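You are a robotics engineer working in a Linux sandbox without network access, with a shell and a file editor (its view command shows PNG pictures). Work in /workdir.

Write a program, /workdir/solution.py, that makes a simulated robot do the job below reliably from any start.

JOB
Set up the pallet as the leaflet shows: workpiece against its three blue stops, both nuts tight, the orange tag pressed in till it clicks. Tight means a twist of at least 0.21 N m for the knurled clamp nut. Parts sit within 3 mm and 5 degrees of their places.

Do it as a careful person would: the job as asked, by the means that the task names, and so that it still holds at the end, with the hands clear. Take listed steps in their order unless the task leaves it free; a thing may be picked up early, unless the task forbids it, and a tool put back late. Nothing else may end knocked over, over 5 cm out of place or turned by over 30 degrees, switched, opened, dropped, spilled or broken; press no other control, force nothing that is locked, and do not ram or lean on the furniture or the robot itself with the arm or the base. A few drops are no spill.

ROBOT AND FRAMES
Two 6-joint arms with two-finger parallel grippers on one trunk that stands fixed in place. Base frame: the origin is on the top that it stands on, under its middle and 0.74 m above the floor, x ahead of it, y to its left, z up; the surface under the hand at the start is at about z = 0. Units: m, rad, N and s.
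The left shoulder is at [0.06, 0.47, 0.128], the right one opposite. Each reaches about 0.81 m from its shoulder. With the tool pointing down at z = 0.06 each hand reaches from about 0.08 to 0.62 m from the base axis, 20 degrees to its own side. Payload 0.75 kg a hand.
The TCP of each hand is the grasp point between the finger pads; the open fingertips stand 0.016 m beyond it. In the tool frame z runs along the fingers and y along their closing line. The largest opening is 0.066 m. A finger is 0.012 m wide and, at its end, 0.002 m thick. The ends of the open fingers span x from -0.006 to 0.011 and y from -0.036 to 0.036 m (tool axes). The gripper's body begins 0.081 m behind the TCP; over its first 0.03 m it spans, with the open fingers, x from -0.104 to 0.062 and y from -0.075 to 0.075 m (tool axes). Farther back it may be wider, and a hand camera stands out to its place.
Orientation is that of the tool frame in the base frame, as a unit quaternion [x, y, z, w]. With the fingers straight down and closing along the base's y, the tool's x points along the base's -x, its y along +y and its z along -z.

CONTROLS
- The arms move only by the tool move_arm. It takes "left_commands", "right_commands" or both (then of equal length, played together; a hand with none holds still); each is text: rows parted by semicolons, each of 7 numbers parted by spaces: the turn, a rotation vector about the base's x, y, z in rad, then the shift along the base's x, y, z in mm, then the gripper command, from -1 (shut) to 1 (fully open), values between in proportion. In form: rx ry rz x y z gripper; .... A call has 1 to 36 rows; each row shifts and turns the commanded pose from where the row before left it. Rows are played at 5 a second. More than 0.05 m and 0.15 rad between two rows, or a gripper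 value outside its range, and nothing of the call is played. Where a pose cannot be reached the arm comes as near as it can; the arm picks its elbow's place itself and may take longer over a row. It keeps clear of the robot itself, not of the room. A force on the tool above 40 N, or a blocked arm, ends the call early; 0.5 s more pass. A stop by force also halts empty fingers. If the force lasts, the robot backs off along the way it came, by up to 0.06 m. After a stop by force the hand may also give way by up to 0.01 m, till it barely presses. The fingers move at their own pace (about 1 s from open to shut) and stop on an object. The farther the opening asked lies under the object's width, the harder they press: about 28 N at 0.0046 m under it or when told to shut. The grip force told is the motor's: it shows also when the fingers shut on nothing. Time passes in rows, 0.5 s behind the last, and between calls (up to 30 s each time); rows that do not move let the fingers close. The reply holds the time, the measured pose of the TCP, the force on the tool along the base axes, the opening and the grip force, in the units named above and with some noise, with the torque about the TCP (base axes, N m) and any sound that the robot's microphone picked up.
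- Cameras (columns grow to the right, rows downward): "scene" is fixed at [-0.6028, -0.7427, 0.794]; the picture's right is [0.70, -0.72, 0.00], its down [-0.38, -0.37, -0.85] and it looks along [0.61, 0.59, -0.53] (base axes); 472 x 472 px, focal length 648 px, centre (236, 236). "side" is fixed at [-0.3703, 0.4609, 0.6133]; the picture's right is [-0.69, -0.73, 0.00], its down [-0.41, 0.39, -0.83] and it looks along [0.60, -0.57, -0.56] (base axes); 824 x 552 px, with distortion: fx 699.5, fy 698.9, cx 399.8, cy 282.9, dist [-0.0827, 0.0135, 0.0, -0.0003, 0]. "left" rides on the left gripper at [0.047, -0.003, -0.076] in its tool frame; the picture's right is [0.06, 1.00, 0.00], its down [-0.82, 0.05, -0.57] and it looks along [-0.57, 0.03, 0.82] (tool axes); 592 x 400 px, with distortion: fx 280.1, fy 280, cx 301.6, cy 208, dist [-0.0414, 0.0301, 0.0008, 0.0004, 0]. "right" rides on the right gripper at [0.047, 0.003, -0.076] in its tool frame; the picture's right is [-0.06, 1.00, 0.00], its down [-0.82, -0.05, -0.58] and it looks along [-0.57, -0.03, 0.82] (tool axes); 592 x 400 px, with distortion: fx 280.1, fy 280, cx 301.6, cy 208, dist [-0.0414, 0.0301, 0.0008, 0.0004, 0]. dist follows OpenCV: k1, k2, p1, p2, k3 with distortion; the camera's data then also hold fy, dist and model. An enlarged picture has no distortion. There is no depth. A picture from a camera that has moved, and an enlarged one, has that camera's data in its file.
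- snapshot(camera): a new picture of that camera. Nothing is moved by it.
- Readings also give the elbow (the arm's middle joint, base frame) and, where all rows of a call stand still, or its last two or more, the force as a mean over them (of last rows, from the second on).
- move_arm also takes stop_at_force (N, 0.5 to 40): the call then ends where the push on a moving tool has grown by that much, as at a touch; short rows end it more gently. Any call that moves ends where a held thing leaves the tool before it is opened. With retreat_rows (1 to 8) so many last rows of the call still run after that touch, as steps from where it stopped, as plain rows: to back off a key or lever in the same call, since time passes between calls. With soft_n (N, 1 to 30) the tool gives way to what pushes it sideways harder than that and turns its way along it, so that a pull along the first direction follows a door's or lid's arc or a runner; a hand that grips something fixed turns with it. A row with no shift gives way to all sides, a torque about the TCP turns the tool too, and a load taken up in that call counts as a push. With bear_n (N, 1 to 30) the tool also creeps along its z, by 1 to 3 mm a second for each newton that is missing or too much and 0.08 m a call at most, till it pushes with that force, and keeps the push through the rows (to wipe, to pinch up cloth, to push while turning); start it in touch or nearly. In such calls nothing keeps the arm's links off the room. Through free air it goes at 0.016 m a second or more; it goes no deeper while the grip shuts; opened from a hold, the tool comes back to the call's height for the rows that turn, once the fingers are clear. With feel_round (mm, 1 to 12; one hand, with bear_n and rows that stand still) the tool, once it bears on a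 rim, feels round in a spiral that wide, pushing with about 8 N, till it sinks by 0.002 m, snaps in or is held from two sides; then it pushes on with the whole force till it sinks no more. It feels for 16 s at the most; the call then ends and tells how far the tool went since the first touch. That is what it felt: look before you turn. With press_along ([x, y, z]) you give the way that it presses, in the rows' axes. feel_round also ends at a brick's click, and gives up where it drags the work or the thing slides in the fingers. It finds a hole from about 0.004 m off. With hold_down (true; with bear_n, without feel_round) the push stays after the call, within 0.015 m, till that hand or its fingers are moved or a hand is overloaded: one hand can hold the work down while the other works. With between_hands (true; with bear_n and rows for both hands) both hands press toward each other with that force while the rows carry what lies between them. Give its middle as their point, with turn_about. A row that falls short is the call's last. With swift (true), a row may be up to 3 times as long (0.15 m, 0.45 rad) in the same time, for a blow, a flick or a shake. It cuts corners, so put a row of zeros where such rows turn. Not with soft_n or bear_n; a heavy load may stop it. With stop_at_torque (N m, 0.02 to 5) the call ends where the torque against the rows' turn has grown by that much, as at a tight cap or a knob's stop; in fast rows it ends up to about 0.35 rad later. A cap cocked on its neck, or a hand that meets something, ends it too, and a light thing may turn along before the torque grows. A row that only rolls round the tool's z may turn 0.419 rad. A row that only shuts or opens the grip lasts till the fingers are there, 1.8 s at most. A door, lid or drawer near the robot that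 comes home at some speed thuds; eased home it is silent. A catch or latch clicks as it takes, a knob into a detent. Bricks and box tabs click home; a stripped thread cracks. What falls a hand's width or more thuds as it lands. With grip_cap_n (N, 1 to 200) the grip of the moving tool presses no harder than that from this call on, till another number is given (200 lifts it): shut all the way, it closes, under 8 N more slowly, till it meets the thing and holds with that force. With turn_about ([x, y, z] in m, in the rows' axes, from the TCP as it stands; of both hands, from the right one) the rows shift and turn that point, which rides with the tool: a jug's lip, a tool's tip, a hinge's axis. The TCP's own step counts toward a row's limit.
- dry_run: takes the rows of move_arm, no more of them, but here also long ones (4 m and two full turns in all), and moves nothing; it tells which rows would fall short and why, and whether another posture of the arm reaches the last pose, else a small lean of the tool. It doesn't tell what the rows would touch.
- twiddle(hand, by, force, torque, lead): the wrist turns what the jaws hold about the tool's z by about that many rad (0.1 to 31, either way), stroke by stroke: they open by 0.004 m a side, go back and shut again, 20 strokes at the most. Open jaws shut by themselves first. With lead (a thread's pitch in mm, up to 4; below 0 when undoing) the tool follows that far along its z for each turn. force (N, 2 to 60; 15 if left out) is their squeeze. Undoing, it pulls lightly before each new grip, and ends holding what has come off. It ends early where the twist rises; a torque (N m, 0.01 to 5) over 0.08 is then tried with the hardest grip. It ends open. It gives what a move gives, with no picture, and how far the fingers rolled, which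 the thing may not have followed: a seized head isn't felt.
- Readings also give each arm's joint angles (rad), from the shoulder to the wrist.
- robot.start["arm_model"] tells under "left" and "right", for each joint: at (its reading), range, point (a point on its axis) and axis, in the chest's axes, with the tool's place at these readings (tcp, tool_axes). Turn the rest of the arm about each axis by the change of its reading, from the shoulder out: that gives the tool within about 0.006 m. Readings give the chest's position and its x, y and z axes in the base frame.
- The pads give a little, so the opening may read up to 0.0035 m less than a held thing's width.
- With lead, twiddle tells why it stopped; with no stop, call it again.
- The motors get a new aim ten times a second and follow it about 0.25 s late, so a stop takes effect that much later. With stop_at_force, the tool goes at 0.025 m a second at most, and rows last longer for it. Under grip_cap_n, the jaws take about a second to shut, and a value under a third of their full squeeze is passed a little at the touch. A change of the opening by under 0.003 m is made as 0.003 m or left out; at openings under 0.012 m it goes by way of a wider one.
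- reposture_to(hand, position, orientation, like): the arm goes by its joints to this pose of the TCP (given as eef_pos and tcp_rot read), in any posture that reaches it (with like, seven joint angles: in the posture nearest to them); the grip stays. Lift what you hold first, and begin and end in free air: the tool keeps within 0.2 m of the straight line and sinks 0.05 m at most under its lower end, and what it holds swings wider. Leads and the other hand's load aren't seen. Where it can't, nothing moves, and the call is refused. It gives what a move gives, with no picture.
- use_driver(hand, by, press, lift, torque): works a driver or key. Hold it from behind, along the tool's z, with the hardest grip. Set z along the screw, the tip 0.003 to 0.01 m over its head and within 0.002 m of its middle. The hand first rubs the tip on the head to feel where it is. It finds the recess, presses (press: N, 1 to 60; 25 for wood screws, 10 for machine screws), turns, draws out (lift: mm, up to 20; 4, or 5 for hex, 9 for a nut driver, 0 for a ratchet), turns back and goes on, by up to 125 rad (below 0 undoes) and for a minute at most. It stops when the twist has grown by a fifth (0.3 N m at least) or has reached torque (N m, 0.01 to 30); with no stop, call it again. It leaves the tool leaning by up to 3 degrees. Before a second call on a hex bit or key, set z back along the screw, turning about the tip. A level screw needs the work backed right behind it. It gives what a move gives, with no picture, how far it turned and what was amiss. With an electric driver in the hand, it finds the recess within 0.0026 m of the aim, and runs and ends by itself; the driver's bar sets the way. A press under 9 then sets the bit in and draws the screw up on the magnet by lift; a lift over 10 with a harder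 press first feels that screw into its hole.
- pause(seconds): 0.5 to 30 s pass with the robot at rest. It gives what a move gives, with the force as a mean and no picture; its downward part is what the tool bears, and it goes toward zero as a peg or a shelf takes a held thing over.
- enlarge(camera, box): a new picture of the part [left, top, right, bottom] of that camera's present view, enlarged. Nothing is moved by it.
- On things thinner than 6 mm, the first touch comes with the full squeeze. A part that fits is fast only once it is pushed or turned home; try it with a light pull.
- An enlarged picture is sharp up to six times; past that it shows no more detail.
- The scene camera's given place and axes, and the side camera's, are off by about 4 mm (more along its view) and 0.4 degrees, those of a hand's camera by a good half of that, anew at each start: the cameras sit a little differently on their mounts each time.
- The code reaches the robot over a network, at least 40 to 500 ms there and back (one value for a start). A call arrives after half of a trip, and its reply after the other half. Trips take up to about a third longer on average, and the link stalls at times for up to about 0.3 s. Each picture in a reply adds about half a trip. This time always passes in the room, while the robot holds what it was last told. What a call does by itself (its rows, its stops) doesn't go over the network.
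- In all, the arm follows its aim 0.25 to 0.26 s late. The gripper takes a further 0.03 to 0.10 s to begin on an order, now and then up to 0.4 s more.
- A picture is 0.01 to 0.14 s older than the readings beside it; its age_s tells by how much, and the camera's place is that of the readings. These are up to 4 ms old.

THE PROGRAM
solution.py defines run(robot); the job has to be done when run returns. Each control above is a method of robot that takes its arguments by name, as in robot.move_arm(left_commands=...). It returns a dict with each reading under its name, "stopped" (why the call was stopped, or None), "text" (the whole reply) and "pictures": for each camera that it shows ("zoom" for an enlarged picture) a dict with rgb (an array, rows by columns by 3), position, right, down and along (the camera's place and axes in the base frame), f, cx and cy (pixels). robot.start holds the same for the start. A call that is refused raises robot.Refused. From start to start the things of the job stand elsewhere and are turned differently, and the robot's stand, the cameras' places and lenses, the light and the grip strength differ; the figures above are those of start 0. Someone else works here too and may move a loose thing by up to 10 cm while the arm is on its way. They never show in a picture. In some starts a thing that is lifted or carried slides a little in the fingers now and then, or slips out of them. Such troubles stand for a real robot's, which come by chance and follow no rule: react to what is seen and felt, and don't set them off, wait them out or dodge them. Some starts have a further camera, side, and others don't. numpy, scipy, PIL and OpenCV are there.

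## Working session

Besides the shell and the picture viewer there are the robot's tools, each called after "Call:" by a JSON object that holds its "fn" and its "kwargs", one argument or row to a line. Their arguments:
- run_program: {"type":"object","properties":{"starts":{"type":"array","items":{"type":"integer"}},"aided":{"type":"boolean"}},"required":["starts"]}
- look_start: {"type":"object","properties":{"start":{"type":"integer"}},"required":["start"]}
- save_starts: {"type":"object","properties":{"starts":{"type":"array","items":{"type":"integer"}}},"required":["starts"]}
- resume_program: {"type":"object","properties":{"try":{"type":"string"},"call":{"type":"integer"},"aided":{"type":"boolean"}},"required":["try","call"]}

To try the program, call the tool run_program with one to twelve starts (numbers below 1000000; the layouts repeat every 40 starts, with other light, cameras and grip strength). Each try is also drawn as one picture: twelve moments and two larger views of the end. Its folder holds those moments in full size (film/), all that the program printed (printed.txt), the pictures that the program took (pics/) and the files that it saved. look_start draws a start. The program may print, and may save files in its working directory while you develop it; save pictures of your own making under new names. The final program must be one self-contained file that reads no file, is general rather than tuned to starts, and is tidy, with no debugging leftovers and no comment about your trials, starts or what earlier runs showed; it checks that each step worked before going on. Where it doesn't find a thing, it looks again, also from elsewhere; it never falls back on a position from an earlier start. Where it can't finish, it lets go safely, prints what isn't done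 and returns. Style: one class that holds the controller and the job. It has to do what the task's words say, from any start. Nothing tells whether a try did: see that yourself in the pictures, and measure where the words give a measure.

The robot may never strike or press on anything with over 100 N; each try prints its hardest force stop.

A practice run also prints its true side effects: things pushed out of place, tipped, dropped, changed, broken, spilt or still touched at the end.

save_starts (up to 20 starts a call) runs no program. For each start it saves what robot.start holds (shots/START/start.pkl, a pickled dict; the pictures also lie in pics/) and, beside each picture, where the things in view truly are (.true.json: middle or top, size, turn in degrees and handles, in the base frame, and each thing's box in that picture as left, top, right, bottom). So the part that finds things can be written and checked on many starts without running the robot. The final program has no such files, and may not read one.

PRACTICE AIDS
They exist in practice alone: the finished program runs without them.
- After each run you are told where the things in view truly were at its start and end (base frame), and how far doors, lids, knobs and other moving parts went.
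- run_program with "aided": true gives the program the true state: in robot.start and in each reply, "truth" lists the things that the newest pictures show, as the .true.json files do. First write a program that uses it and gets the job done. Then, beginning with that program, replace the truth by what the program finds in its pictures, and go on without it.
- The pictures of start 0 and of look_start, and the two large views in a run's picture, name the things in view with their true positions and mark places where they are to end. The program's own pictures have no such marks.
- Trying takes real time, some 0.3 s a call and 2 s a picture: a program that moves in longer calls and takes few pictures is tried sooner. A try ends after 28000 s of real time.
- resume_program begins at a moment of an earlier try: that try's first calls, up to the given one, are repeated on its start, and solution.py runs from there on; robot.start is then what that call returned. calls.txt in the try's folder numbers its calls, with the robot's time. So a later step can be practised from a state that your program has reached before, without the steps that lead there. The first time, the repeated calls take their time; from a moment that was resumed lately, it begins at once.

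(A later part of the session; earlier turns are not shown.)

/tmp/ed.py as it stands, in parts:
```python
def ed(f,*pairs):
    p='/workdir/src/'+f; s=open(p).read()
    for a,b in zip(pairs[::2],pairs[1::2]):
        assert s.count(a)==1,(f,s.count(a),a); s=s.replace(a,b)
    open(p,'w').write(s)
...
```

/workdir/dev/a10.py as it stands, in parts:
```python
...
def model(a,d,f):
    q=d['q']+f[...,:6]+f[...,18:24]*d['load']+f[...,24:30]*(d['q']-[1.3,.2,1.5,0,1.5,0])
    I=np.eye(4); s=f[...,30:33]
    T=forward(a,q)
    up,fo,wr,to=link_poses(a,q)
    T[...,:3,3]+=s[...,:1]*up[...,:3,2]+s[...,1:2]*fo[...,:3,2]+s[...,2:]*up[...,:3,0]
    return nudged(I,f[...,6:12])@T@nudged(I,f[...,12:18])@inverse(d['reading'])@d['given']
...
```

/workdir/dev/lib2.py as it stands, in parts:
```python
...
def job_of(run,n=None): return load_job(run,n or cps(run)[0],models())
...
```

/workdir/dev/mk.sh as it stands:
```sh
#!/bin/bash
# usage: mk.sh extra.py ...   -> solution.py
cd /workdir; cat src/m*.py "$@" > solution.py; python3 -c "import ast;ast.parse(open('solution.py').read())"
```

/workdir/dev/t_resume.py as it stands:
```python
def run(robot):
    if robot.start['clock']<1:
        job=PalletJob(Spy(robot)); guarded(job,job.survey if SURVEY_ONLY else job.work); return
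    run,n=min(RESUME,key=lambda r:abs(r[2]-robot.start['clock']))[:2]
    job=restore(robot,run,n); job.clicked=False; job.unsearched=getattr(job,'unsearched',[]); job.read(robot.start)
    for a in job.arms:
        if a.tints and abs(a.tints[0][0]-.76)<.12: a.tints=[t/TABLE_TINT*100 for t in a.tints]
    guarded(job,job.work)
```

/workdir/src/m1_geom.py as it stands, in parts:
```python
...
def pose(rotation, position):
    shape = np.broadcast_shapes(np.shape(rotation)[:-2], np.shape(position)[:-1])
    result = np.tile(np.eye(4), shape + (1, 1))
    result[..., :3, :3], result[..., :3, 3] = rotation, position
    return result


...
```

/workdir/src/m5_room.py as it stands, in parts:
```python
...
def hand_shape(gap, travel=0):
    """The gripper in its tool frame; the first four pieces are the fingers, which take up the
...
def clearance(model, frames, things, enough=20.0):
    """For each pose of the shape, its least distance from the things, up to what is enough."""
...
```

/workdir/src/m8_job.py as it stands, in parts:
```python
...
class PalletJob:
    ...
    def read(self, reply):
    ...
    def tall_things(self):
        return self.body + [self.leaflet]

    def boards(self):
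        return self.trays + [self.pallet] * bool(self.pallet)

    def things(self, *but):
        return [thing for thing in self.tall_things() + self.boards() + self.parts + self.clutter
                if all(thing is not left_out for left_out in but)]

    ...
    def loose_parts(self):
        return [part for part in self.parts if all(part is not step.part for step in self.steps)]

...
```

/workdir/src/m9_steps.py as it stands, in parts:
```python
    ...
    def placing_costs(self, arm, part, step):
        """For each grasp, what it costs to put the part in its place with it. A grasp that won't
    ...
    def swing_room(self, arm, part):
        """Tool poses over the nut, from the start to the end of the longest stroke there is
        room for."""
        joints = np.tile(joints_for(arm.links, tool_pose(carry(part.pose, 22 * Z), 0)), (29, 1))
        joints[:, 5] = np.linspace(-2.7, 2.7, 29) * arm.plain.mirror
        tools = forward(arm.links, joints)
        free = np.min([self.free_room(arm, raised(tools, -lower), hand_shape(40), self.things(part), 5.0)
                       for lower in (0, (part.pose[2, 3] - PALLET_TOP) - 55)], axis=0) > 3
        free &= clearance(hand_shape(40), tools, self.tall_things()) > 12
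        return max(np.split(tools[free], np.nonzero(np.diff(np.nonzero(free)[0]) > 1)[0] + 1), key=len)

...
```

```bash
cd /workdir; cat > /tmp/e.py <<'E'
exec(open('dev/ed.py').read())
ed('m8_job.py','''        return self.body + [self.leaflet]
''','''        return [self.body[0], self.leaflet]
''','''        return [thing for thing in self.tall_things() + self.boards() + self.parts + self.clutter
                if all(thing is not left_out for left_out in but)]''','''        things = self.body + [self.leaflet] + self.boards() + self.parts + self.clutter
        return [thing for thing in things if all(thing is not left_out for left_out in but)]''')
ed('m9_steps.py','clearance(hand_shape(40), tools, self.tall_things()) > 12','clearance(hand_shape(40), tools, self.body + [self.leaflet]) > 12')
E
python3 /tmp/e.py; python3 dev/plan.py 033_start{1,8,10} 030_start9 | grep -v missing;  python3 - <<'E'
exec(open('/workdir/dev/lib2.py').read())
for run in ('033_start10','030_start9'):
  J=job_of(run)
  for k,st in enumerate(J.steps):
    p=[p for p in J.loose_parts() if p.model.name==st.name][0]
    o=[]
    for a in J.arms:
        c=J.placing_costs(a,p,st); o.append('%s %.1f'%(a.name[0],c.min()))
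    print(st.name,(J.pallet.pose@st.place)[:2,3].round(),*o,end=' | ')
    st.part=p; p.pose=J.pallet.pose@st.place
  print()
E
```

```text
    pad:l6 pad:l6 pad:l10 pin:l2 pin:l3 pin:l2 ball:l11 ball:l8 post:l2 post:l14[T89 232,289] workpiece:r3 strap:r5 strap:r6 washer:r5 washer:r6 nut:r3 nut:r4 tag:r7
    pad:l6 pad:l15[T101 106,79] pad:l16[T176 77,291] pin:l2 pin:l2 pin:l2 ball:l11 ball:l8 post:l2 post:l3 workpiece:r3 strap:r6 strap:r6 washer:r5 washer:r5 nut:r3 nut:r3 tag:r4
    pad:l6 pad:l6 pad:l10 pin:l2 pin:l2 pin:l2 ball:l11 ball:l8 post:l2 post:l3 workpiece:r3 strap:r6 strap:r6 washer:r5 washer:r9 nut:r3 nut:r5 tag:l7
    pad:l5 pad:l6 pad:l7 pin:l2 pin:l2 pin:l3 ball:l5 ball:l9 post:l5 post:l6 workpiece:r3 strap:r5 strap:r6 washer:r5 washer:r5 nut:r3 nut:r4 tag:l7[T54 235,85]
rest pad [171. -40.] l 3.8 r 3.7 | rest pad [141. -10.] l 3.7 r 3.7 | rest pad [141. -70.] l 3.9 r 3.7 | stop pin [201. -10.] l 1.4 r 1.4 | stop pin [201. -70.] l 1.4 r 1.4 | stop pin [171.  20.] l 1.4 r 1.4 | datum ball [ 201. -130.] l 7.0 r 3.6 | datum ball [81. 50.] l 3.6 r 3.7 | heel post [ 81. -70.] l 1.7 r 1.7 | heel post [ 81. -10.] l 2.3 r 2.5 | workpiece [164. -38.] l 3.0 r 2.1 | strap [111. -70.] l 2.7 r 2.4 | strap [111. -10.] l 2.4 r 2.4 | washer [111. -70.] l 3.8 r 3.4 | washer [111. -10.] l 3.4 r 3.4 | nut [111. -70.] l 2.0 r 1.9 | nut [111. -10.] l 1.9 r 1.9 | tag [  81. -130.] l 5.2 r 2.5 | 
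rest pad [177. -36.] l 3.8 r 3.7 | rest pad [148. -67.] l 3.9 r 4.3 | rest pad [208. -64.] l 4.0 r 3.9 | stop pin [145.  -8.] l 1.4 r 1.4 | stop pin [205.  -4.] l 1.4 r 1.4 | stop pin [117. -39.] l 1.4 r 1.4 | datum ball [265.  -1.] l 3.6 r 3.6 | datum ball [  92. -131.] l 5.7 r 3.6 | heel post [ 211. -124.] l 4.2 r 1.5 | heel post [ 151. -127.] l 4.7 r 1.5 | workpiece [175. -43.] l 2.2 r 2.1 | strap [210. -94.] l 2.9 r 2.4 | strap [150. -97.] l 2.8 r 2.4 | washer [210. -94.] l 5.2 r 3.4 | washer [150. -97.] l 5.0 r 3.4 | nut [210. -94.] l 2.4 r 1.9 | nut [150. -97.] l 2.4 r 1.9 | tag [ 271. -121.] l 4.3 r 2.5 | 
```

```bash
cd /workdir; echo "SURVEY_ONLY=False; RESUME=[]" > /tmp/r.py; dev/mk.sh dev/spy.py /tmp/r.py dev/t_resume.py
cat > dev/sum.py <<'E'
import sys,glob,re
for d in sorted(glob.glob('/workdir/runs/%s_start*'%sys.argv[1]),key=lambda d:int(d.split('start')[1])):
    o=[]; pk=0
    try: L=open(d+'/trace.txt').read().split('\n')
    except Exception: continue
    for l in L:
        w=l.split()
        if len(w)<3: continue
        if w[2]=='handover': o.append('H')
        elif w[2]=='putdown': o.append('D')
        elif w[2]=='peck': pk+=1
        elif w[2]=='lost': o.append('lost:'+w[3])
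        elif w[2]=='further': o.append('{%s}'%' '.join(w[3:])[:40])
        elif w[2]=='CP' and len(w)>3 and w[3]=='mishap':
            t=' '.join(w[4:]); t='slip' if 'left the tool' in t else t[:60].replace('the ','')
            o.append('<%s %s>'%(w[0],t))
        elif w[2]=='CP' and len(w)>3 and w[3]=='done': o.append(w[-1][:4]+(str(pk) if pk else '')); pk=0
    print(d.split('start')[1]+':',' '.join(o),L[-2].split()[1] if len(L)>1 else '')
E
```

```text
(no output)
```

Call:
{"fn": "run_program", "kwargs": {
  "starts": [1,8,11,23,0,3,6,9,12,13,14,15]
}}

```text
start 1: the program ran to its end; ended at 1145 s after 791 calls; force stops 0; side effects: none; picture: runs/035_start1/film.png
truly, at the start (base frame, m): grid pallet middle [0.145, -0.04, 0.047], turned -90.0 degrees; rest pad middle [0.14, 0.254, 0.013], turned 175.0 degrees; rest pad middle [0.106, 0.175, 0.022], turned -90.0 degrees; rest pad middle [0.106, 0.129, 0.022], turned -90.0 degrees; stop pin middle [0.278, 0.215, 0.022], turned 4.0 degrees; stop pin middle [0.203, 0.097, 0.022], turned 154.0 degrees; stop pin middle [0.198, 0.129, 0.031], turned -90.0 degrees; heel post middle [0.237, 0.287, 0.009], turned -179.0 degrees; heel post middle [0.244, 0.175, 0.038], turned -90.0 degrees; datum ball middle [0.152, 0.221, 0.031], turned -90.0 degrees; datum ball middle [0.152, 0.175, 0.031], turned -90.0 degrees; aluminium workpiece middle [0.246, -0.303, 0.025], turned -104.0 degrees; strap clamp middle [0.155, -0.26, 0.019], turned -104.0 degrees; thick washer middle [0.096, -0.212, 0.023], turned -104.0 degrees; strap clamp middle [0.146, -0.298, 0.019], turned -104.0 degrees; thick washer middle [0.071, -0.313, 0.023], turned -104.0 degrees
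truly, at the end (base frame, m): grid pallet middle [0.145, -0.04, 0.047], turned -90.0 degrees; rest pad middle [0.145, -0.07, 0.025], turned -86.0 degrees; rest pad middle [0.145, -0.01, 0.025], turned 160.0 degrees; rest pad middle [0.175, -0.04, 0.026], turned 60.0 degrees; stop pin middle [0.205, -0.07, 0.035], turned 120.0 degrees; stop pin middle [0.175, 0.02, 0.035], turned -6.0 degrees; stop pin middle [0.205, -0.01, 0.035], turned 140.0 degrees; heel post middle [0.085, -0.01, 0.042], turned -103.0 degrees; heel post middle [0.085, -0.07, 0.042], turned 119.0 degrees; datum ball middle [0.085, 0.05, 0.035], turned -28.0 degrees; datum ball middle [0.205, -0.13, 0.035], turned 51.0 degrees; aluminium workpiece middle [0.168, -0.038, 0.05], turned -90.0 degrees; strap clamp middle [0.114, -0.07, 0.068], turned -90.0 degrees; thick washer middle [0.115, -0.069, 0.077], turned -135.0 degrees; strap clamp middle [0.114, -0.01, 0.068], turned -91.0 degrees; thick washer middle [0.115, -0.009, 0.077], turned 170.0 degrees
The pallet is set up.

start 8: the program ran to its end; ended at 1242 s after 836 calls; force stops 0; side effects: none; picture: runs/035_start8/film.png
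truly, at the start (base frame, m): grid pallet middle [0.145, -0.04, 0.047], turned -90.0 degrees; rest pad middle [0.077, 0.293, 0.013], turned 105.0 degrees; rest pad middle [0.106, 0.175, 0.022], turned -90.0 degrees; rest pad middle [0.108, 0.084, 0.01], turned -4.0 degrees; stop pin middle [0.28, 0.221, 0.022], turned -112.0 degrees; stop pin middle [0.198, 0.175, 0.031], turned -90.0 degrees; stop pin middle [0.072, 0.14, 0.022], turned -24.0 degrees; heel post middle [0.244, 0.221, 0.038], turned -90.0 degrees; heel post middle [0.244, 0.175, 0.038], turned -90.0 degrees; datum ball middle [0.152, 0.221, 0.031], turned -90.0 degrees; datum ball middle [0.152, 0.175, 0.031], turned -90.0 degrees; aluminium workpiece middle [0.271, -0.27, 0.025], turned -96.0 degrees; strap clamp middle [0.175, -0.239, 0.019], turned -96.0 degrees; thick washer middle [0.109, -0.2, 0.023], turned -96.0 degrees; strap clamp middle [0.17, -0.279, 0.019], turned -96.0 degrees; thick washer middle [0.098, -0.303, 0.023], turned -96.0 degrees
truly, at the end (base frame, m): grid pallet middle [0.145, -0.04, 0.047], turned -90.0 degrees; rest pad middle [0.145, -0.01, 0.025], turned -123.0 degrees; rest pad middle [0.175, -0.04, 0.026], turned 47.0 degrees; rest pad middle [0.145, -0.07, 0.025], turned 67.0 degrees; stop pin middle [0.205, -0.07, 0.035], turned -11.0 degrees; stop pin middle [0.205, -0.01, 0.035], turned 58.0 degrees; stop pin middle [0.175, 0.02, 0.035], turned -11.0 degrees; heel post middle [0.085, -0.01, 0.042], turned -47.0 degrees; heel post middle [0.085, -0.07, 0.042], turned -168.0 degrees; datum ball middle [0.085, 0.05, 0.035], turned 41.0 degrees; datum ball middle [0.205, -0.13, 0.035], turned 78.0 degrees; aluminium workpiece middle [0.168, -0.037, 0.05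], turned -90.0 degrees; strap clamp middle [0.114, -0.01, 0.068], turned -90.0 degrees; thick washer middle [0.114, -0.07, 0.077], turned 40.0 degrees; strap clamp middle [0.114, -0.07, 0.068], turned -91.0 degrees; thick washer middle [0.115, -0.01, 0.077], turned 167.0 degrees
stop pin: the stop pin won't go in
stop pin: the stop pin is not in its place
The pallet is set up.

start 11: the program ran to its end; ended at 1236 s after 774 calls; force stops 0; side effects: none; picture: runs/035_start11/film.png
truly, at the start (base frame, m): grid pallet middle [0.145, -0.04, 0.047], turned -90.0 degrees; rest pad middle [0.106, 0.221, 0.022], turned -90.0 degrees; rest pad middle [0.106, 0.175, 0.022], turned -90.0 degrees; rest pad middle [0.248, 0.05, 0.013], turned -121.0 degrees; stop pin middle [0.278, 0.164, 0.022], turned -158.0 degrees; stop pin middle [0.198, 0.175, 0.031], turned -90.0 degrees; stop pin middle [0.198, 0.129, 0.031], turned -90.0 degrees; heel post middle [0.171, 0.255, 0.03], turned -56.0 degrees; heel post middle [0.244, 0.175, 0.038], turned -90.0 degrees; datum ball middle [0.152, 0.221, 0.031], turned -90.0 degrees; datum ball middle [0.152, 0.175, 0.031], turned -90.0 degrees; aluminium workpiece middle [0.249, -0.257, 0.025], turned -90.0 degrees; strap clamp middle [0.15, -0.237, 0.019], turned -90.0 degrees; thick washer middle [0.081, -0.206, 0.023], turned -90.0 degrees; strap clamp middle [0.192, -0.321, 0.019], turned -179.0 degrees; thick washer middle [0.082, -0.31, 0.023], turned -90.0 degrees
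truly, at the end (base frame, m): grid pallet middle [0.145, -0.04, 0.047], turned -90.0 degrees; rest pad middle [0.145, -0.01, 0.025], turned -31.0 degrees; rest pad middle [0.175, -0.04, 0.026], turned 63.0 degrees; rest pad middle [0.145, -0.07, 0.025], turned -53.0 degrees; stop pin middle [0.175, 0.021, 0.035], turned -102.0 degrees; stop pin middle [0.205, -0.07, 0.035], turned 47.0 degrees; stop pin middle [0.205, -0.01, 0.035], turned 127.0 degrees; heel post middle [0.085, -0.01, 0.042], turned 4.0 degrees; heel post middle [0.085, -0.07, 0.042], turned 122.0 degrees; datum ball middle [0.085, 0.05, 0.035], turned -51.0 degrees; datum ball middle [0.205, -0.13, 0.035], turned 97.0 degrees; aluminium workpiece middle [0.168, -0.037, 0.05], turned -91.0 degrees; strap clamp middle [0.114, -0.01, 0.068], turned -90.0 degrees; thick washer middle [0.115, -0.069, 0.077], turned -15.0 degrees; strap clamp middle [0.114, -0.07, 0.068], turned -91.0 degrees; thick washer middle [0.115, -0.01, 0.077], turned 163.0 degrees
datum ball: the datum ball is not where it was
The pallet is set up.

start 23: the program ran to its end; ended at 1410 s after 803 calls; force stops 0; side effects: none; picture: runs/035_start23/film.png
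truly, at the start (base frame, m): grid pallet middle [0.19, -0.025, 0.047], turned 2.0 degrees; rest pad middle [0.192, 0.255, 0.013], turned 134.0 degrees; rest pad middle [0.106, 0.175, 0.022], turned -90.0 degrees; rest pad middle [0.253, 0.068, 0.013], turned -111.0 degrees; stop pin middle [0.071, 0.216, 0.022], turned 160.0 degrees; stop pin middle [0.198, 0.175, 0.031], turned -90.0 degrees; stop pin middle [0.198, 0.129, 0.031], turned -90.0 degrees; heel post middle [0.244, 0.221, 0.038], turned -90.0 degrees; heel post middle [0.212, 0.097, 0.03], turned 93.0 degrees; datum ball middle [0.136, 0.275, 0.008], turned -179.0 degrees; datum ball middle [0.152, 0.175, 0.031], turned -90.0 degrees; aluminium workpiece middle [0.216, -0.277, 0.025], turned -97.0 degrees; strap clamp middle [0.166, -0.207, 0.019], turned -4.0 degrees; thick washer middle [0.056, -0.205, 0.023], turned -97.0 degrees; strap clamp middle [0.115, -0.285, 0.019], turned -97.0 degrees; thick washer middle [0.043, -0.308, 0.023], turned -97.0 degrees
truly, at the end (base frame, m): grid pallet middle [0.19, -0.025, 0.047], turned 2.0 degrees; rest pad middle [0.16, -0.026, 0.025], turned -70.0 degrees; rest pad middle [0.189, 0.005, 0.026], turned -39.0 degrees; rest pad middle [0.22, -0.024, 0.025], turned 140.0 degrees; stop pin middle [0.129, 0.003, 0.035], turned -91.0 degrees; stop pin middle [0.218, 0.036, 0.035], turned -11.0 degrees; stop pin middle [0.158, 0.034, 0.035], turned -100.0 degrees; heel post middle [0.162, -0.086, 0.042], turned 39.0 degrees; heel post middle [0.222, -0.084, 0.042], turned 104.0 degrees; datum ball middle [0.102, -0.088, 0.035], turned -81.0 degrees; datum ball middle [0.278, 0.038, 0.035], turned -115.0 degrees; aluminium workpiece middle [0.187, -0.002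, 0.05], turned 1.0 degrees; strap clamp middle [0.221, -0.055, 0.068], turned 2.0 degrees; thick washer middle [0.221, -0.054, 0.077], turned -117.0 degrees; strap clamp middle [0.161, -0.058, 0.068], turned 2.0 degrees; thick washer middle [0.161, -0.056, 0.077], turned -178.0 degrees
The pallet is set up.

start 0: the program ran to its end; ended at 1082 s after 763 calls; force stops 0; side effects: none; picture: runs/035_start0/film.png
truly, at the start (base frame, m): grid pallet middle [0.188, -0.051, 0.047], turned 0.0 degrees; rest pad middle [0.28, 0.134, 0.013], turned 37.0 degrees; rest pad middle [0.072, 0.181, 0.013], turned 180.0 degrees; rest pad middle [0.106, 0.129, 0.022], turned -90.0 degrees; stop pin middle [0.28, 0.241, 0.022], turned 133.0 degrees; stop pin middle [0.197, 0.098, 0.022], turned 7.0 degrees; stop pin middle [0.073, 0.129, 0.022], turned -91.0 degrees; heel post middle [0.244, 0.221, 0.038], turned -90.0 degrees; heel post middle [0.244, 0.175, 0.038], turned -90.0 degrees; datum ball middle [0.152, 0.221, 0.031], turned -90.0 degrees; datum ball middle [0.152, 0.175, 0.031], turned -90.0 degrees; aluminium workpiece middle [0.228, -0.285, 0.025], turned -126.0 degrees; strap clamp middle [0.135, -0.217, 0.019], turned -99.0 degrees; thick washer middle [0.072, -0.175, 0.023], turned -99.0 degrees; strap clamp middle [0.129, -0.257, 0.019], turned -99.0 degrees; thick washer middle [0.056, -0.277, 0.023], turned -99.0 degrees
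truly, at the end (base frame, m): grid pallet middle [0.188, -0.051, 0.047], turned 0.0 degrees; rest pad middle [0.188, -0.021, 0.026], turned -152.0 degrees; rest pad middle [0.218, -0.051, 0.025], turned 81.0 degrees; rest pad middle [0.158, -0.051, 0.025], turned -159.0 degrees; stop pin middle [0.158, 0.009, 0.035], turned -123.0 degrees; stop pin middle [0.128, -0.021, 0.035], turned 145.0 degrees; stop pin middle [0.218, 0.009, 0.035], turned -111.0 degrees; heel post middle [0.157, -0.111, 0.042], turned 49.0 degrees; heel post middle [0.217, -0.111, 0.042], turned 53.0 degrees; datum ball middle [0.097, -0.11, 0.035], turned 57.0 degrees; datum ball middle [0.278, 0.008, 0.035], turned -152.0 degrees; aluminium workpiece middle [0.186, -0.028, 0.05], turned -1.0 degrees; strap clamp middle [0.218, -0.082, 0.068], turned -1.0 degrees; thick washer middle [0.217, -0.081, 0.077], turned 37.0 degrees; strap clamp middle [0.158, -0.082, 0.068], turned -1.0 degrees; thick washer middle [0.157, -0.081, 0.077], turned -117.0 degrees
The pallet is set up.

start 3: the program ran to its end; ended at 6229 s after 3207 calls; force stops 0; side effects: none; picture: runs/035_start3/film.png
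truly, at the start (base frame, m): grid pallet middle [0.145, -0.04, 0.047], turned -90.0 degrees; rest pad middle [0.106, 0.221, 0.022], turned -90.0 degrees; rest pad middle [0.106, 0.175, 0.022], turned -90.0 degrees; rest pad middle [0.106, 0.129, 0.022], turned -90.0 degrees; stop pin middle [0.168, 0.255, 0.022], turned 176.0 degrees; stop pin middle [0.23, 0.098, 0.022], turned 161.0 degrees; stop pin middle [0.186, 0.089, 0.018], turned 50.0 degrees; heel post middle [0.28, 0.134, 0.03], turned 109.0 degrees; heel post middle [0.244, 0.175, 0.038], turned -90.0 degrees; datum ball middle [0.152, 0.221, 0.031], turned -90.0 degrees; datum ball middle [0.073, 0.145, 0.022], turned -98.0 degrees; aluminium workpiece middle [0.257, -0.279, 0.025], turned -97.0 degrees; strap clamp middle [0.161, -0.247, 0.019], turned -97.0 degrees; thick washer middle [0.096, -0.207, 0.023], turned -97.0 degrees; strap clamp middle [0.156, -0.287, 0.019], turned -97.0 degrees; thick washer middle [0.084, -0.31, 0.023], turned -97.0 degrees
truly, at the end (base frame, m): grid pallet middle [0.145, -0.04, 0.047], turned -90.0 degrees; rest pad middle [0.145, -0.07, 0.025], turned 170.0 degrees; rest pad middle [0.145, -0.01, 0.025], turned -178.0 degrees; rest pad middle [0.175, -0.04, 0.026], turned -139.0 degrees; stop pin middle [0.205, -0.07, 0.035], turned 46.0 degrees; stop pin middle [0.205, -0.01, 0.035], turned 122.0 degrees; stop pin middle [0.175, 0.02, 0.035], turned 2.0 degrees; heel post middle [0.085, -0.07, 0.042], turned 150.0 degrees; heel post middle [0.085, -0.01, 0.042], turned -75.0 degrees; datum ball middle [0.085, 0.05, 0.035], turned -74.0 degrees; datum ball middle [0.205, -0.13, 0.035], turned 149.0 degrees; aluminium workpiece middle [0.168, -0.038,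 0.05], turned -90.0 degrees; strap clamp middle [0.114, -0.07, 0.068], turned -89.0 degrees; thick washer middle [0.115, -0.07, 0.077], turned 148.0 degrees; strap clamp middle [0.114, -0.01, 0.068], turned -90.0 degrees; thick washer middle [0.115, -0.01, 0.077], turned 136.0 degrees
datum ball: something is in the way of the left hand
strap: right arm: stopped in row 5 (right hand): the held thing left the tool; the commanded pose is now the measured one
strap: the strap has slipped out
nut: something is in the way of the right hand
tag: the tag is not in the grip
tag: the tag is not where it was
tag: the tag is not where it was
tag: the tag is not in the grip
tag: the tag is not where it was
tag: the tag is not where it was
tag: no tag is to be seen
tag: can't get hold of a tag
tag: can't get hold of a tag
tag: can't get hold of a tag
tag: can't get hold of a tag
tag: can't get hold of a tag
tag: can't get hold of a tag
tag: no tag is to be seen
Not done: tag

start 6: the program ran to its end; ended at 1411 s after 907 calls; force stops 0; side effects: none; picture: runs/035_start6/film.png
truly, at the start (base frame, m): grid pallet middle [0.145, -0.04, 0.047], turned -90.0 degrees; rest pad middle [0.286, 0.057, 0.013], turned 5.0 degrees; rest pad middle [0.106, 0.175, 0.022], turned -90.0 degrees; rest pad middle [0.106, 0.129, 0.022], turned -90.0 degrees; stop pin middle [0.279, 0.153, 0.022], turned 96.0 degrees; stop pin middle [0.198, 0.175, 0.031], turned -90.0 degrees; stop pin middle [0.198, 0.129, 0.031], turned -90.0 degrees; heel post middle [0.208, 0.255, 0.03], turned -95.0 degrees; heel post middle [0.244, 0.175, 0.038], turned -90.0 degrees; datum ball middle [0.152, 0.221, 0.031], turned -90.0 degrees; datum ball middle [0.152, 0.175,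 0.031], turned -90.0 degrees; aluminium workpiece middle [0.244, -0.247, 0.025], turned -80.0 degrees; strap clamp middle [0.143, -0.244, 0.019], turned -80.0 degrees; thick washer middle [0.07, -0.224, 0.023], turned -80.0 degrees; strap clamp middle [0.15, -0.283, 0.019], turned -80.0 degrees; thick washer middle [0.087, -0.326, 0.023], turned -80.0 degrees
truly, at the end (base frame, m): grid pallet middle [0.145, -0.04, 0.047], turned -90.0 degrees; rest pad middle [0.145, -0.07, 0.025], turned -21.0 degrees; rest pad middle [0.145, -0.01, 0.025], turned 146.0 degrees; rest pad middle [0.175, -0.04, 0.026], turned 121.0 degrees; stop pin middle [0.175, 0.02, 0.035], turned 79.0 degrees; stop pin middle [0.205, -0.07, 0.035], turned 57.0 degrees; stop pin middle [0.205, -0.01, 0.035], turned 69.0 degrees; heel post middle [0.085, -0.01, 0.042], turned 135.0 degrees; heel post middle [0.085, -0.07, 0.042], turned -178.0 degrees; datum ball middle [0.085, 0.05, 0.035], turned 9.0 degrees; datum ball middle [0.205, -0.13, 0.035], turned 68.0 degrees; aluminium workpiece middle [0.168, -0.038, 0.05], turned -91.0 degrees; strap clamp middle [0.114, -0.07, 0.068], turned -90.0 degrees; thick washer middle [0.115, -0.07, 0.077], turned -72.0 degrees; strap clamp middle [0.114, -0.01, 0.068], turned -90.0 degrees; thick washer middle [0.115, -0.01, 0.077], turned 179.0 degrees
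washer: the washer is not to be made out in the fingers
washer: the washer won't go in
washer: the washer won't go in
The pallet is set up.

start 9: the program ran to its end; ended at 1116 s after 745 calls; force stops 0; side effects: none; picture: runs/035_start9/film.png
truly, at the start (base frame, m): grid pallet middle [0.186, -0.066, 0.047], turned 3.0 degrees; rest pad middle [0.07, 0.114, 0.013], turned 33.0 degrees; rest pad middle [0.106, 0.175, 0.022], turned -90.0 degrees; rest pad middle [0.106, 0.129, 0.022], turned -90.0 degrees; stop pin middle [0.2, 0.255, 0.022], turned 77.0 degrees; stop pin middle [0.198, 0.175, 0.031], turned -90.0 degrees; stop pin middle [0.198, 0.129, 0.031], turned -90.0 degrees; heel post middle [0.244, 0.221, 0.038], turned -90.0 degrees; heel post middle [0.244, 0.175, 0.038], turned -90.0 degrees; datum ball middle [0.07, 0.174, 0.022], turned -95.0 degrees; datum ball middle [0.152, 0.175, 0.031], turned -90.0 degrees; aluminium workpiece middle [0.23, -0.277, 0.025], turned -97.0 degrees; strap clamp middle [0.135, -0.245, 0.019], turned -97.0 degrees; thick washer middle [0.07, -0.204, 0.023], turned -97.0 degrees; strap clamp middle [0.13, -0.284, 0.019], turned -97.0 degrees; thick washer middle [0.057, -0.308, 0.023], turned -97.0 degrees
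truly, at the end (base frame, m): grid pallet middle [0.186, -0.066, 0.047], turned 3.0 degrees; rest pad middle [0.184, -0.036, 0.026], turned -75.0 degrees; rest pad middle [0.216, -0.065, 0.025], turned -80.0 degrees; rest pad middle [0.156, -0.068, 0.025], turned -86.0 degrees; stop pin middle [0.124, -0.039, 0.035], turned -141.0 degrees; stop pin middle [0.213, -0.004, 0.035], turned 172.0 degrees; stop pin middle [0.153, -0.007, 0.035], turned 126.0 degrees; heel post middle [0.159, -0.128, 0.042], turned 103.0 degrees; heel post middle [0.219, -0.125, 0.042], turned 72.0 degrees; datum ball middle [0.273, -0.002, 0.035], turned -35.0 degrees; datum ball middle [0.099, -0.131, 0.035], turned 67.0 degrees; aluminium workpiece middle [0.182, -0.043, 0.05], turned 2.0 degrees; strap clamp middle [0.217, -0.095, 0.068], turned 3.0 degrees; thick washer middle [0.218, -0.094, 0.077], turned 101.0 degrees; strap clamp middle [0.158, -0.098, 0.068], turned 2.0 degrees; thick washer middle [0.157, -0.097, 0.077], turned -77.0 degrees
The pallet is set up.

start 12: the program ran to its end; ended at 3278 s after 1804 calls; force stops 0; side effects: none; picture: runs/035_start12/film.png
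truly, at the start (base frame, m): grid pallet middle [0.145, -0.04, 0.047], turned -90.0 degrees; rest pad middle [0.106, 0.221, 0.022], turned -90.0 degrees; rest pad middle [0.106, 0.175, 0.022], turned -90.0 degrees; rest pad middle [0.03, 0.176, 0.013], turned -5.0 degrees; stop pin middle [0.278, 0.246, 0.022], turned -127.0 degrees; stop pin middle [0.198, 0.175, 0.031], turned -90.0 degrees; stop pin middle [0.245, 0.073, 0.008], turned 179.0 degrees; heel post middle [0.306, 0.208, 0.009], turned -88.0 degrees; heel post middle [0.244, 0.175, 0.038], turned -90.0 degrees; datum ball middle [0.152, 0.221, 0.031], turned -90.0 degrees; datum ball middle [0.152, 0.175, 0.031], turned -90.0 degrees; aluminium workpiece middle [0.258, -0.295, 0.025], turned -103.0 degrees; strap clamp middle [0.166, -0.252, 0.019], turned -103.0 degrees; thick washer middle [0.106, -0.205, 0.023], turned -103.0 degrees; strap clamp middle [0.157, -0.291, 0.019], turned -103.0 degrees; thick washer middle [0.082, -0.306, 0.023], turned -103.0 degrees
truly, at the end (base frame, m): grid pallet middle [0.145, -0.04, 0.047], turned -90.0 degrees; rest pad middle [0.145, -0.01, 0.026], turned 171.0 degrees; rest pad middle [0.175, -0.04, 0.026], turned 42.0 degrees; rest pad middle [0.145, -0.07, 0.026], turned 58.0 degrees; stop pin middle [0.205, -0.07, 0.035], turned -36.0 degrees; stop pin middle [0.205, -0.01, 0.035], turned 48.0 degrees; stop pin middle [0.175, 0.02, 0.035], turned -121.0 degrees; heel post middle [0.085, -0.01, 0.042], turned 109.0 degrees; heel post middle [0.085, -0.07, 0.042], turned -169.0 degrees; datum ball middle [0.205, -0.13, 0.035], turned 74.0 degrees; datum ball middle [0.085, 0.05, 0.035], turned 115.0 degrees; aluminium workpiece middle [0.167,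 -0.039, 0.051], turned -90.0 degrees; strap clamp middle [0.166, -0.252, 0.019], turned -103.0 degrees; thick washer middle [0.106, -0.205, 0.023], turned -103.0 degrees; strap clamp middle [0.157, -0.291, 0.019], turned -103.0 degrees; thick washer middle [0.082, -0.306, 0.023], turned -103.0 degrees
rest pad: left arm: stopped in row 5 (left hand): the held thing left the tool; the commanded pose is now the measured one
rest pad: the rest pad has slipped out
rest pad: the rest pad is not where it was
datum ball: left arm: stopped in row 6 (left hand): the held thing left the tool; the commanded pose is now the measured one
datum ball: the datum ball has slipped out
datum ball: the datum ball is not where it was
datum ball: the datum ball is not where it was
workpiece: something is in the way of the right hand
workpiece: the workpiece is not to be made out in the fingers
workpiece: the workpiece does not sit right
workpiece: no workpiece is to be seen
workpiece: no workpiece is to be seen
workpiece: no workpiece is to be seen
workpiece: no workpiece is to be seen
workpiece: no workpiece is to be seen
workpiece: no workpiece is to be seen
workpiece: no workpiece is to be seen
workpiece: no workpiece is to be seen
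workpiece: no workpiece is to be seen
workpiece: no workpiece is to be seen
workpiece: no workpiece is to be seen
Not done: workpiece, strap, strap, washer, washer, nut, nut, tag

start 13: the program ran to its end; ended at 4203 s after 1883 calls; force stops 0; side effects: none; picture: runs/035_start13/film.png
truly, at the start (base frame, m): grid pallet middle [0.145, -0.04, 0.047], turned -90.0 degrees; rest pad middle [0.106, 0.221, 0.022], turned -90.0 degrees; rest pad middle [0.106, 0.175, 0.022], turned -90.0 degrees; rest pad middle [0.106, 0.129, 0.022], turned -90.0 degrees; stop pin middle [0.198, 0.221, 0.031], turned -90.0 degrees; stop pin middle [0.198, 0.175, 0.031], turned -90.0 degrees; stop pin middle [0.255, 0.077, 0.008], turned 177.0 degrees; heel post middle [0.25, 0.252, 0.03], turned 126.0 degrees; heel post middle [0.201, 0.098, 0.03], turned 27.0 degrees; datum ball middle [0.07, 0.223, 0.022], turned 8.0 degrees; datum ball middle [0.152, 0.175, 0.031], turned -90.0 degrees; aluminium workpiece middle [0.2, -0.242, 0.025], turned -86.0 degrees; strap clamp middle [0.1, -0.229, 0.019], turned -86.0 degrees; thick washer middle [0.029, -0.202, 0.023], turned -86.0 degrees; strap clamp middle [0.103, -0.269, 0.019], turned -86.0 degrees; thick washer middle [0.036, -0.306, 0.023], turned -86.0 degrees
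truly, at the end (base frame, m): grid pallet middle [0.145, -0.04, 0.047], turned -90.0 degrees; rest pad middle [0.145, -0.07, 0.026], turned 25.0 degrees; rest pad middle [0.145, -0.01, 0.026], turned 158.0 degrees; rest pad middle [0.175, -0.04, 0.026], turned 50.0 degrees; stop pin middle [0.205, -0.07, 0.035], turned -80.0 degrees; stop pin middle [0.205, -0.01, 0.035], turned 42.0 degrees; stop pin middle [0.175, 0.02, 0.035], turned -123.0 degrees; heel post middle [0.085, -0.01, 0.042], turned 166.0 degrees; heel post middle [0.085, -0.07, 0.042], turned -135.0 degrees; datum ball middle [0.085, 0.05, 0.035], turned -84.0 degrees; datum ball middle [0.205, -0.13, 0.035], turned 139.0 degrees; aluminium workpiece middle [0.168, -0.04, 0.051], turned -90.0 degrees; strap clamp middle [0.1, -0.229, 0.019], turned -86.0 degrees; thick washer middle [0.029, -0.202, 0.023], turned -86.0 degrees; strap clamp middle [0.103, -0.269, 0.019], turned -86.0 degrees; thick washer middle [0.036, -0.306, 0.023], turned -86.0 degrees
stop pin: left arm: stopped in row 9 (left hand): the held thing left the tool; the commanded pose is now the measured one
stop pin: the stop pin has slipped out
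datum ball: no way to fit the datum ball as it was held
datum ball: left arm: stopped in row 6 (left hand): the held thing left the tool; the commanded pose is now the measured one
datum ball: the datum ball has slipped out
workpiece: the workpiece does not sit right
workpiece: no workpiece is to be seen
workpiece: no clear way for the left arm
workpiece: no workpiece is to be seen
workpiece: no workpiece is to be seen
workpiece: no workpiece is to be seen
workpiece: no workpiece is to be seen
workpiece: no workpiece is to be seen
workpiece: no workpiece is to be seen
workpiece: no workpiece is to be seen
workpiece: no workpiece is to be seen
workpiece: no workpiece is to be seen
workpiece: no workpiece is to be seen
workpiece: no workpiece is to be seen
workpiece: no workpiece is to be seen
Not done: workpiece, strap, strap, washer, washer, nut, nut, tag

start 14: the program ran to its end; ended at 1623 s after 1120 calls; force stops 0; side effects: none; picture: runs/035_start14/film.png
truly, at the start (base frame, m): grid pallet middle [0.196, -0.031, 0.047], turned 11.0 degrees; rest pad middle [0.126, 0.213, 0.022], turned -93.0 degrees; rest pad middle [0.124, 0.167, 0.022], turned -93.0 degrees; rest pad middle [0.122, 0.121, 0.022], turned -93.0 degrees; stop pin middle [0.215, 0.255, 0.022], turned -57.0 degrees; stop pin middle [0.216, 0.163, 0.031], turned -93.0 degrees; stop pin middle [0.214, 0.117, 0.031], turned -93.0 degrees; heel post middle [0.179, 0.253, 0.03], turned -44.0 degrees; heel post middle [0.262, 0.16, 0.038], turned -93.0 degrees; datum ball middle [0.252, 0.255, 0.022], turned -8.0 degrees; datum ball middle [0.17, 0.165, 0.031], turned -93.0 degrees; aluminium workpiece middle [0.223, -0.3, 0.025], turned -112.0 degrees; strap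 clamp middle [0.139, -0.245, 0.019], turned -112.0 degrees; thick washer middle [0.086, -0.19, 0.023], turned -112.0 degrees; strap clamp middle [0.124, -0.283, 0.019], turned -112.0 degrees; thick washer middle [0.048, -0.287, 0.023], turned -112.0 degrees
truly, at the end (base frame, m): grid pallet middle [0.196, -0.031, 0.047], turned 11.0 degrees; rest pad middle [0.226, -0.025, 0.025], turned 60.0 degrees; rest pad middle [0.167, -0.037, 0.025], turned -61.0 degrees; rest pad middle [0.19, -0.002, 0.026], turned 85.0 degrees; stop pin middle [0.131, -0.013, 0.035], turned -34.0 degrees; stop pin middle [0.214, 0.034, 0.035], turned 179.0 degrees; stop pin middle [0.155, 0.022, 0.035], turned -113.0 degrees; heel post middle [0.178, -0.096, 0.042], turned 142.0 degrees; heel post middle [0.237, -0.084, 0.042], turned -39.0 degrees; datum ball middle [0.273, 0.045, 0.035], turned -86.0 degrees; datum ball middle [0.119, -0.107, 0.035], turned 52.0 degrees; aluminium workpiece middle [0.189, -0.009, 0.05], turned 10.0 degrees; strap clamp middle [0.231, -0.056, 0.068], turned 11.0 degrees; thick washer middle [0.231, -0.055, 0.077], turned -103.0 degrees; strap clamp middle [0.172, -0.068, 0.068], turned 11.0 degrees; thick washer middle [0.172, -0.066, 0.077], turned -15.0 degrees
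datum ball: the datum ball does not sit right
tag: the tag won't go in
tag: the tag won't go in
tag: the tag won't go in
The pallet is set up.

start 15: the program ran to its end; ended at 2349 s after 1458 calls; force stops 0; side effects: none; picture: runs/035_start15/film.png
truly, at the start (base frame, m): grid pallet middle [0.145, -0.04, 0.047], turned -90.0 degrees; rest pad middle [0.106, 0.221, 0.022], turned -90.0 degrees; rest pad middle [0.106, 0.175, 0.022], turned -90.0 degrees; rest pad middle [0.106, 0.129, 0.022], turned -90.0 degrees; stop pin middle [0.278, 0.171, 0.022], turned -34.0 degrees; stop pin middle [0.198, 0.175, 0.031], turned -90.0 degrees; stop pin middle [0.198, 0.129, 0.031], turned -90.0 degrees; heel post middle [0.244, 0.221, 0.038], turned -90.0 degrees; heel post middle [0.244, 0.175, 0.038], turned -90.0 degrees; datum ball middle [0.16, 0.254, 0.022], turned -75.0 degrees; datum ball middle [0.152, 0.175, 0.031], turned -90.0 degrees; aluminium workpiece middle [0.206, -0.318, 0.025], turned -102.0 degrees; strap clamp middle [0.115, -0.252, 0.019], turned -96.0 degrees; thick washer middle [0.05, -0.213, 0.023], turned -96.0 degrees; strap clamp middle [0.111, -0.292, 0.019], turned -96.0 degrees; thick washer middle [0.039, -0.316, 0.023], turned -96.0 degrees
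truly, at the end (base frame, m): grid pallet middle [0.145, -0.04, 0.047], turned -90.0 degrees; rest pad middle [0.145, -0.07, 0.025], turned 159.0 degrees; rest pad middle [0.145, -0.01, 0.025], turned 138.0 degrees; rest pad middle [0.175, -0.04, 0.026], turned 7.0 degrees; stop pin middle [0.175, 0.02, 0.035], turned 170.0 degrees; stop pin middle [0.205, -0.07, 0.035], turned 115.0 degrees; stop pin middle [0.205, -0.01, 0.035], turned 51.0 degrees; heel post middle [0.085, -0.01, 0.042], turned -26.0 degrees; heel post middle [0.085, -0.07, 0.042], turned -175.0 degrees; datum ball middle [0.205, -0.13, 0.035], turned 98.0 degrees; datum ball middle [0.085, 0.05, 0.035], turned 119.0 degrees; aluminium workpiece middle [0.168, -0.038, 0.05], turned -91.0 degrees; strap clamp middle [0.114, -0.07, 0.068], turned -90.0 degrees; thick washer middle [0.116, -0.07, 0.077], turned -46.0 degrees; strap clamp middle [0.114, -0.01, 0.068], turned -90.0 degrees; thick washer middle [0.115, -0.01, 0.077], turned 166.0 degrees
strap: the strap is not where it was
tag: the tag is not to be made out in the fingers
datum ball: no datum ball is to be seen
datum ball: no datum ball is to be seen
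datum ball: no datum ball is to be seen
datum ball: no datum ball is to be seen
The pallet is set up.
```

```bash
cd /workdir; python3 dev/sum.py 035 | sed 's/<[0-9]* no workpiece is to be seen> //g; s/<[0-9]* can.t get hold of a tag> //g' | cut -c1-900
```

```text
0: pad2 pad1 pad1 pin1 pin1 pin1 ball1 ball2 post1 post2 work stra1 stra1 wash1 wash1 nut1 nut1 tag4 t1077
1: pad1 pad1 pad1 pin2 pin1 pin1 ball1 ball1 post1 lost:heel H post1 work stra1 stra1 wash1 wash1 nut2 nut1 tag2 t1138
3: pad1 pad1 pad1 pin1 pin1 lost:stop pin2 <239 something is in way of left hand> H H ball2 ball2 post2 post1 work stra1 <464 slip> lost:strap {the strap has slipped out} stra1 wash1 wash1 <570 something is in way of right hand> nut1 nut1 H <793 tag is not in grip> H H <816 tag is not where it was> H <824 tag is not where it was> D lost:tag H H <882 tag is not in grip> H H <905 tag is not where it was> H <913 tag is not where it was> D lost:tag <1049 no tag is to be seen> lost:tag lost:tag lost:tag lost:tag lost:tag lost:tag lost:tag lost:tag lost:tag lost:tag lost:tag lost:tag lost:tag lost:tag lost:tag lost:tag lost:tag lost:tag lost:tag lost:tag lost:tag lost:tag lost:tag lost:tag lost:tag lost:tag lost:tag lost:tag lost:tag lost:tag lost:tag lost:tag lost:tag lost:tag lost:tag lost:tag lost:tag lost:tag <3205 no tag is to be seen> t6219
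6: pad1 pad1 lost:rest H pad2 pin1 pin1 pin2 ball1 ball2 post2 post1 work stra1 stra1 <486 washer is not to be made out in fingers> <503 washer won't go in> <532 washer won't go in> D lost:washer wash10 wash1 nut1 nut1 tag6 t1405
8: pad1 lost:rest H pad2 lost:rest H pad1 pin1 pin1 <254 stop pin won't go in> lost:stop <274 stop pin is not in its place> lost:stop pin4 ball1 ball1 post1 post1 work stra1 stra1 wash1 wash1 nut1 nut1 tag2 t1234
9: pad1 pad1 pad2 pin2 pin1 pin1 ball1 ball2 post1 post1 work stra2 stra1 wash1 wash2 nut1 nut1 lost:tag tag2 t1109
11: pad1 pad1 lost:rest H pad2 pin1 pin1 pin1 lost:datum <241 datum ball is not where it was> ball2 ball2 post1 post1 work stra1 stra1 wash1 wash1 nut1 nut1 tag3 t1229
12: pad1 pad1 lost:rest <128 slip> lost:rest {the rest pad has slipped out} lost:rest lost:rest <153 rest pad is not where it was> lost:rest H pad2 pin1 pin1 lost:stop H pin1 <340 slip> lost:datum {the datum ball has slipped out} ball1 lost:datum lost:datum <398 datum ball is not where it was> lost:datum lost:datum lost:datum <444 datum ball is not where it was> lost:datum D lost:datum H ball1 post1 lost:heel H post1 <642 something is in way of right hand> <649 workpiece is not to be made out in fingers> <680 workpiece does not sit right> lost:workpiece t3268
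13: pad2 pad1 pad1 pin2 <178 slip> lost:stop {the stop pin has slipped out} pin1 lost:stop H pin2 H H H D lost:datum <333 no way to fit datum ball as it was held> <343 slip> lost:datum {the datum ball has slipped out} lost:datum H ball2 H ball2 post1 post1 <553 workpiece does not sit right> lost:workpiece {no clear way for the left arm} t4194
14: pad2 pad1 pad3 pin1 pin2 pin1 ball2 <315 datum ball does not sit right> lost:datum ball9 post1 post1 work stra1 stra1 wash2 wash2 nut1 lost:nut nut2 H H <895 tag won't go in> <972 tag won't go in> <1047 tag won't go in> D lost:tag tag38 t1619
15: pad1 pad1 pad1 pin1 pin2 pin1 ball1 ball1 post1 post1 work stra1 lost:strap <381 strap is not where it was> stra1 wash2 wash1 nut2 nut2 lost:tag <729 tag is not to be made out in fingers> D lost:tag lost:datum tag6 <923 no datum ball is to be seen> lost:datum <1142 no datum ball is to be seen> <1244 no datum ball is to be seen> <1346 no datum ball is to be seen> ball t2344
23: pad2 pad2 lost:rest H pad1 pin1 pin1 pin1 ball1 lost:datum H ball1 post1 post1 work stra1 stra2 wash1 wash1 nut1 nut1 tag2 t1405
```

```bash
cd /workdir; cat > dev/tr.sh <<'E'
#!/bin/bash
# tr.sh run_start from to [exclude-regex]
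awk -v a=$2 -v b=$3 '$1>=a && $1<=b' /workdir/runs/$1/trace.txt | grep -Ev "${4:- pallet }" | sed -E 's/ +/ /g; s/\[ /[/g; s/ \]/]/g; s/([0-9]\.[0-9]{3})[0-9]+/\1/g' | cut -c1-150
E
chmod +x dev/tr.sh; dev/tr.sh 035_start12 625 680; echo; dev/tr.sh 035_start13 520 553; echo; grep -h "misfit workpiece" runs/03[35]_start*/trace.txt | sed -E 's/ +/ /g' | cut -d' ' -f5-
```

```text
625 t1110 grip right workpiece 58 57.6 66
627 t1112 refit workpiece 0.73 0.99 275 [-0.03 -0.26 0.21 0.16 0.27 -0.16]
627 t1112 hold [-6.63 -0.05 21.57] [-0. 0. -1.]
627 t1112 placing right 1.4 [[-0.02 -1. -0.] [-0. 0. -1.]]
629 t1115 refit workpiece 0.45 0.76 275 [0.31 0.23 -0.3 -0. 0.66 0.54]
631 t1115 refit workpiece 0.46 0.74 275 [0.37 0.14 -0.28 0.04 0.69 0.48]
631 t1115 hold [-7.32 -0.08 21.1] [0.01 0. -1.]
642 t1126 CP mishap something is in the way of the right hand
645 t1130 refit workpiece 0.48 0.77 275 [0.11 0.03 -0.08 0.01 0.07 0.02]
645 t1130 hold [-7.39 -0.09 21.08] [0.01 -0. -1.]
645 t1130 placing right 1.6 [[-0.01 -1. 0.01] [0. -0.01 -1.]]
647 t1131 refit workpiece 0.45 0.74 275 [-0.12 -0.1 0.01 0.03 -0.07 -0.01]
649 t1131 refit workpiece 0.44 0.76 275 [-0.14 -0.11 -0.04 0.06 -0.07 0.02]
649 t1131 CP mishap the workpiece is not to be made out in the fingers
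652 t1136 refit workpiece 0.5 0.75 275 [-0.13 -0.08 -0.08 0.06 -0.07 0.]
652 t1136 hold [-7.32 -0.15 21.08] [0.01 0. -1.]
652 t1136 placing right 1.7 [[-0.01 -1. 0.01] [-0. -0.01 -1.]]
654 t1137 refit workpiece 0.46 0.76 275 [-0.04 0.06 0.12 -0.08 -0.04 0.01]
654 t1137 hold [-7.28 -0.07 21.06] [0.01 0. -1.]
680 t1166 refit workpiece 0.63 0.99 312 [0.02 -0.01 0.11 -0.66 -0.13 -0.35]
680 t1166 misfit workpiece [0.01 0.02 0.11 0.13 -0.66 -0.35]
680 t1166 CP mishap the workpiece does not sit right

521 t1053 refit workpiece 0.79 0.97 311 [-0.03 -0.01 -0.28 0.06 -0.34 -0.48]
523 t1056 refit workpiece 0.78 0.97 318 [-0. -0. -0.07 0.02 -0.11 0.]
525 t1061 grip right workpiece 58 57.8 66
527 t1063 refit workpiece 0.77 0.99 273 [-0.06 0. 0.12 -0.1 -0.21 -0.2]
527 t1063 hold [-5.75 0.02 21.23] [0. 0. -1.]
527 t1063 placing right 1.4 [[0. -1. 0.] [-0. -0. -1.]]
529 t1067 refit workpiece 0.73 0.97 273 [0.09 -0.48 0.13 0.18 0.02 -0.16]
529 t1067 hold [-5.76 -0.16 21.39] [0. 0.01 -1.]
553 t1102 refit workpiece 0.57 0.98 303 [-0.04 -0. -0.17 0.89 -0.9 -0.28]
553 t1102 misfit workpiece [0. -0.04 -0.17 0.9 0.89 -0.27]
553 t1102 CP mishap the workpiece does not sit right

[ 0.02 0.02 0.2 -0.96 0.55 0.33]
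[ 0.02 0.01 0.04 -0.81 0.52 0.31]
[ 0.01 0.02 -0. -1.16 1.37 -0.54]
[ 0.02 0.01 0.2 -0.89 0.36 0.36]
[-0.01 -0.03 0.54 -0.8 1.04 -0.21]
[ 0.02 0.01 0.41 -1.45 0.01 0.33]
[ 0.02 0.01 0.36 -1.39 0.92 0.31]
[ 0.01 0.04 0.24 -0.98 0.89 -0.48]
[ 0. -0.05 0.03 -0.33 0.96 0.55]
[ 0.01 -0.01 0.31 -1.04 0.7 0.18]
[ 0.01 0. 0.02 -1.36 0.47 0.25]
[ 0.01 0.02 0.11 0.13 -0.66 -0.35]
[ 0. -0.04 -0.17 0.9 0.89 -0.27]
[ 0.01 -0.03 0.01 -0.46 0.99 0.81]
[ 0.02 0.01 0.17 -0.93 0.22 0.39]
[-0. -0.06 -0.28 -0.61 0.61 0.6 ]
[ 0.01 0.02 -0.04 -0.55 1.09 -0.51]
[ 0.02 0.01 0.04 -1.16 0.03 0.38]
[ 0.01 0.03 0.01 -1.15 1.54 0.34]
[-0.01 -0.06 -0.54 -0.18 0.83 0.46]
```

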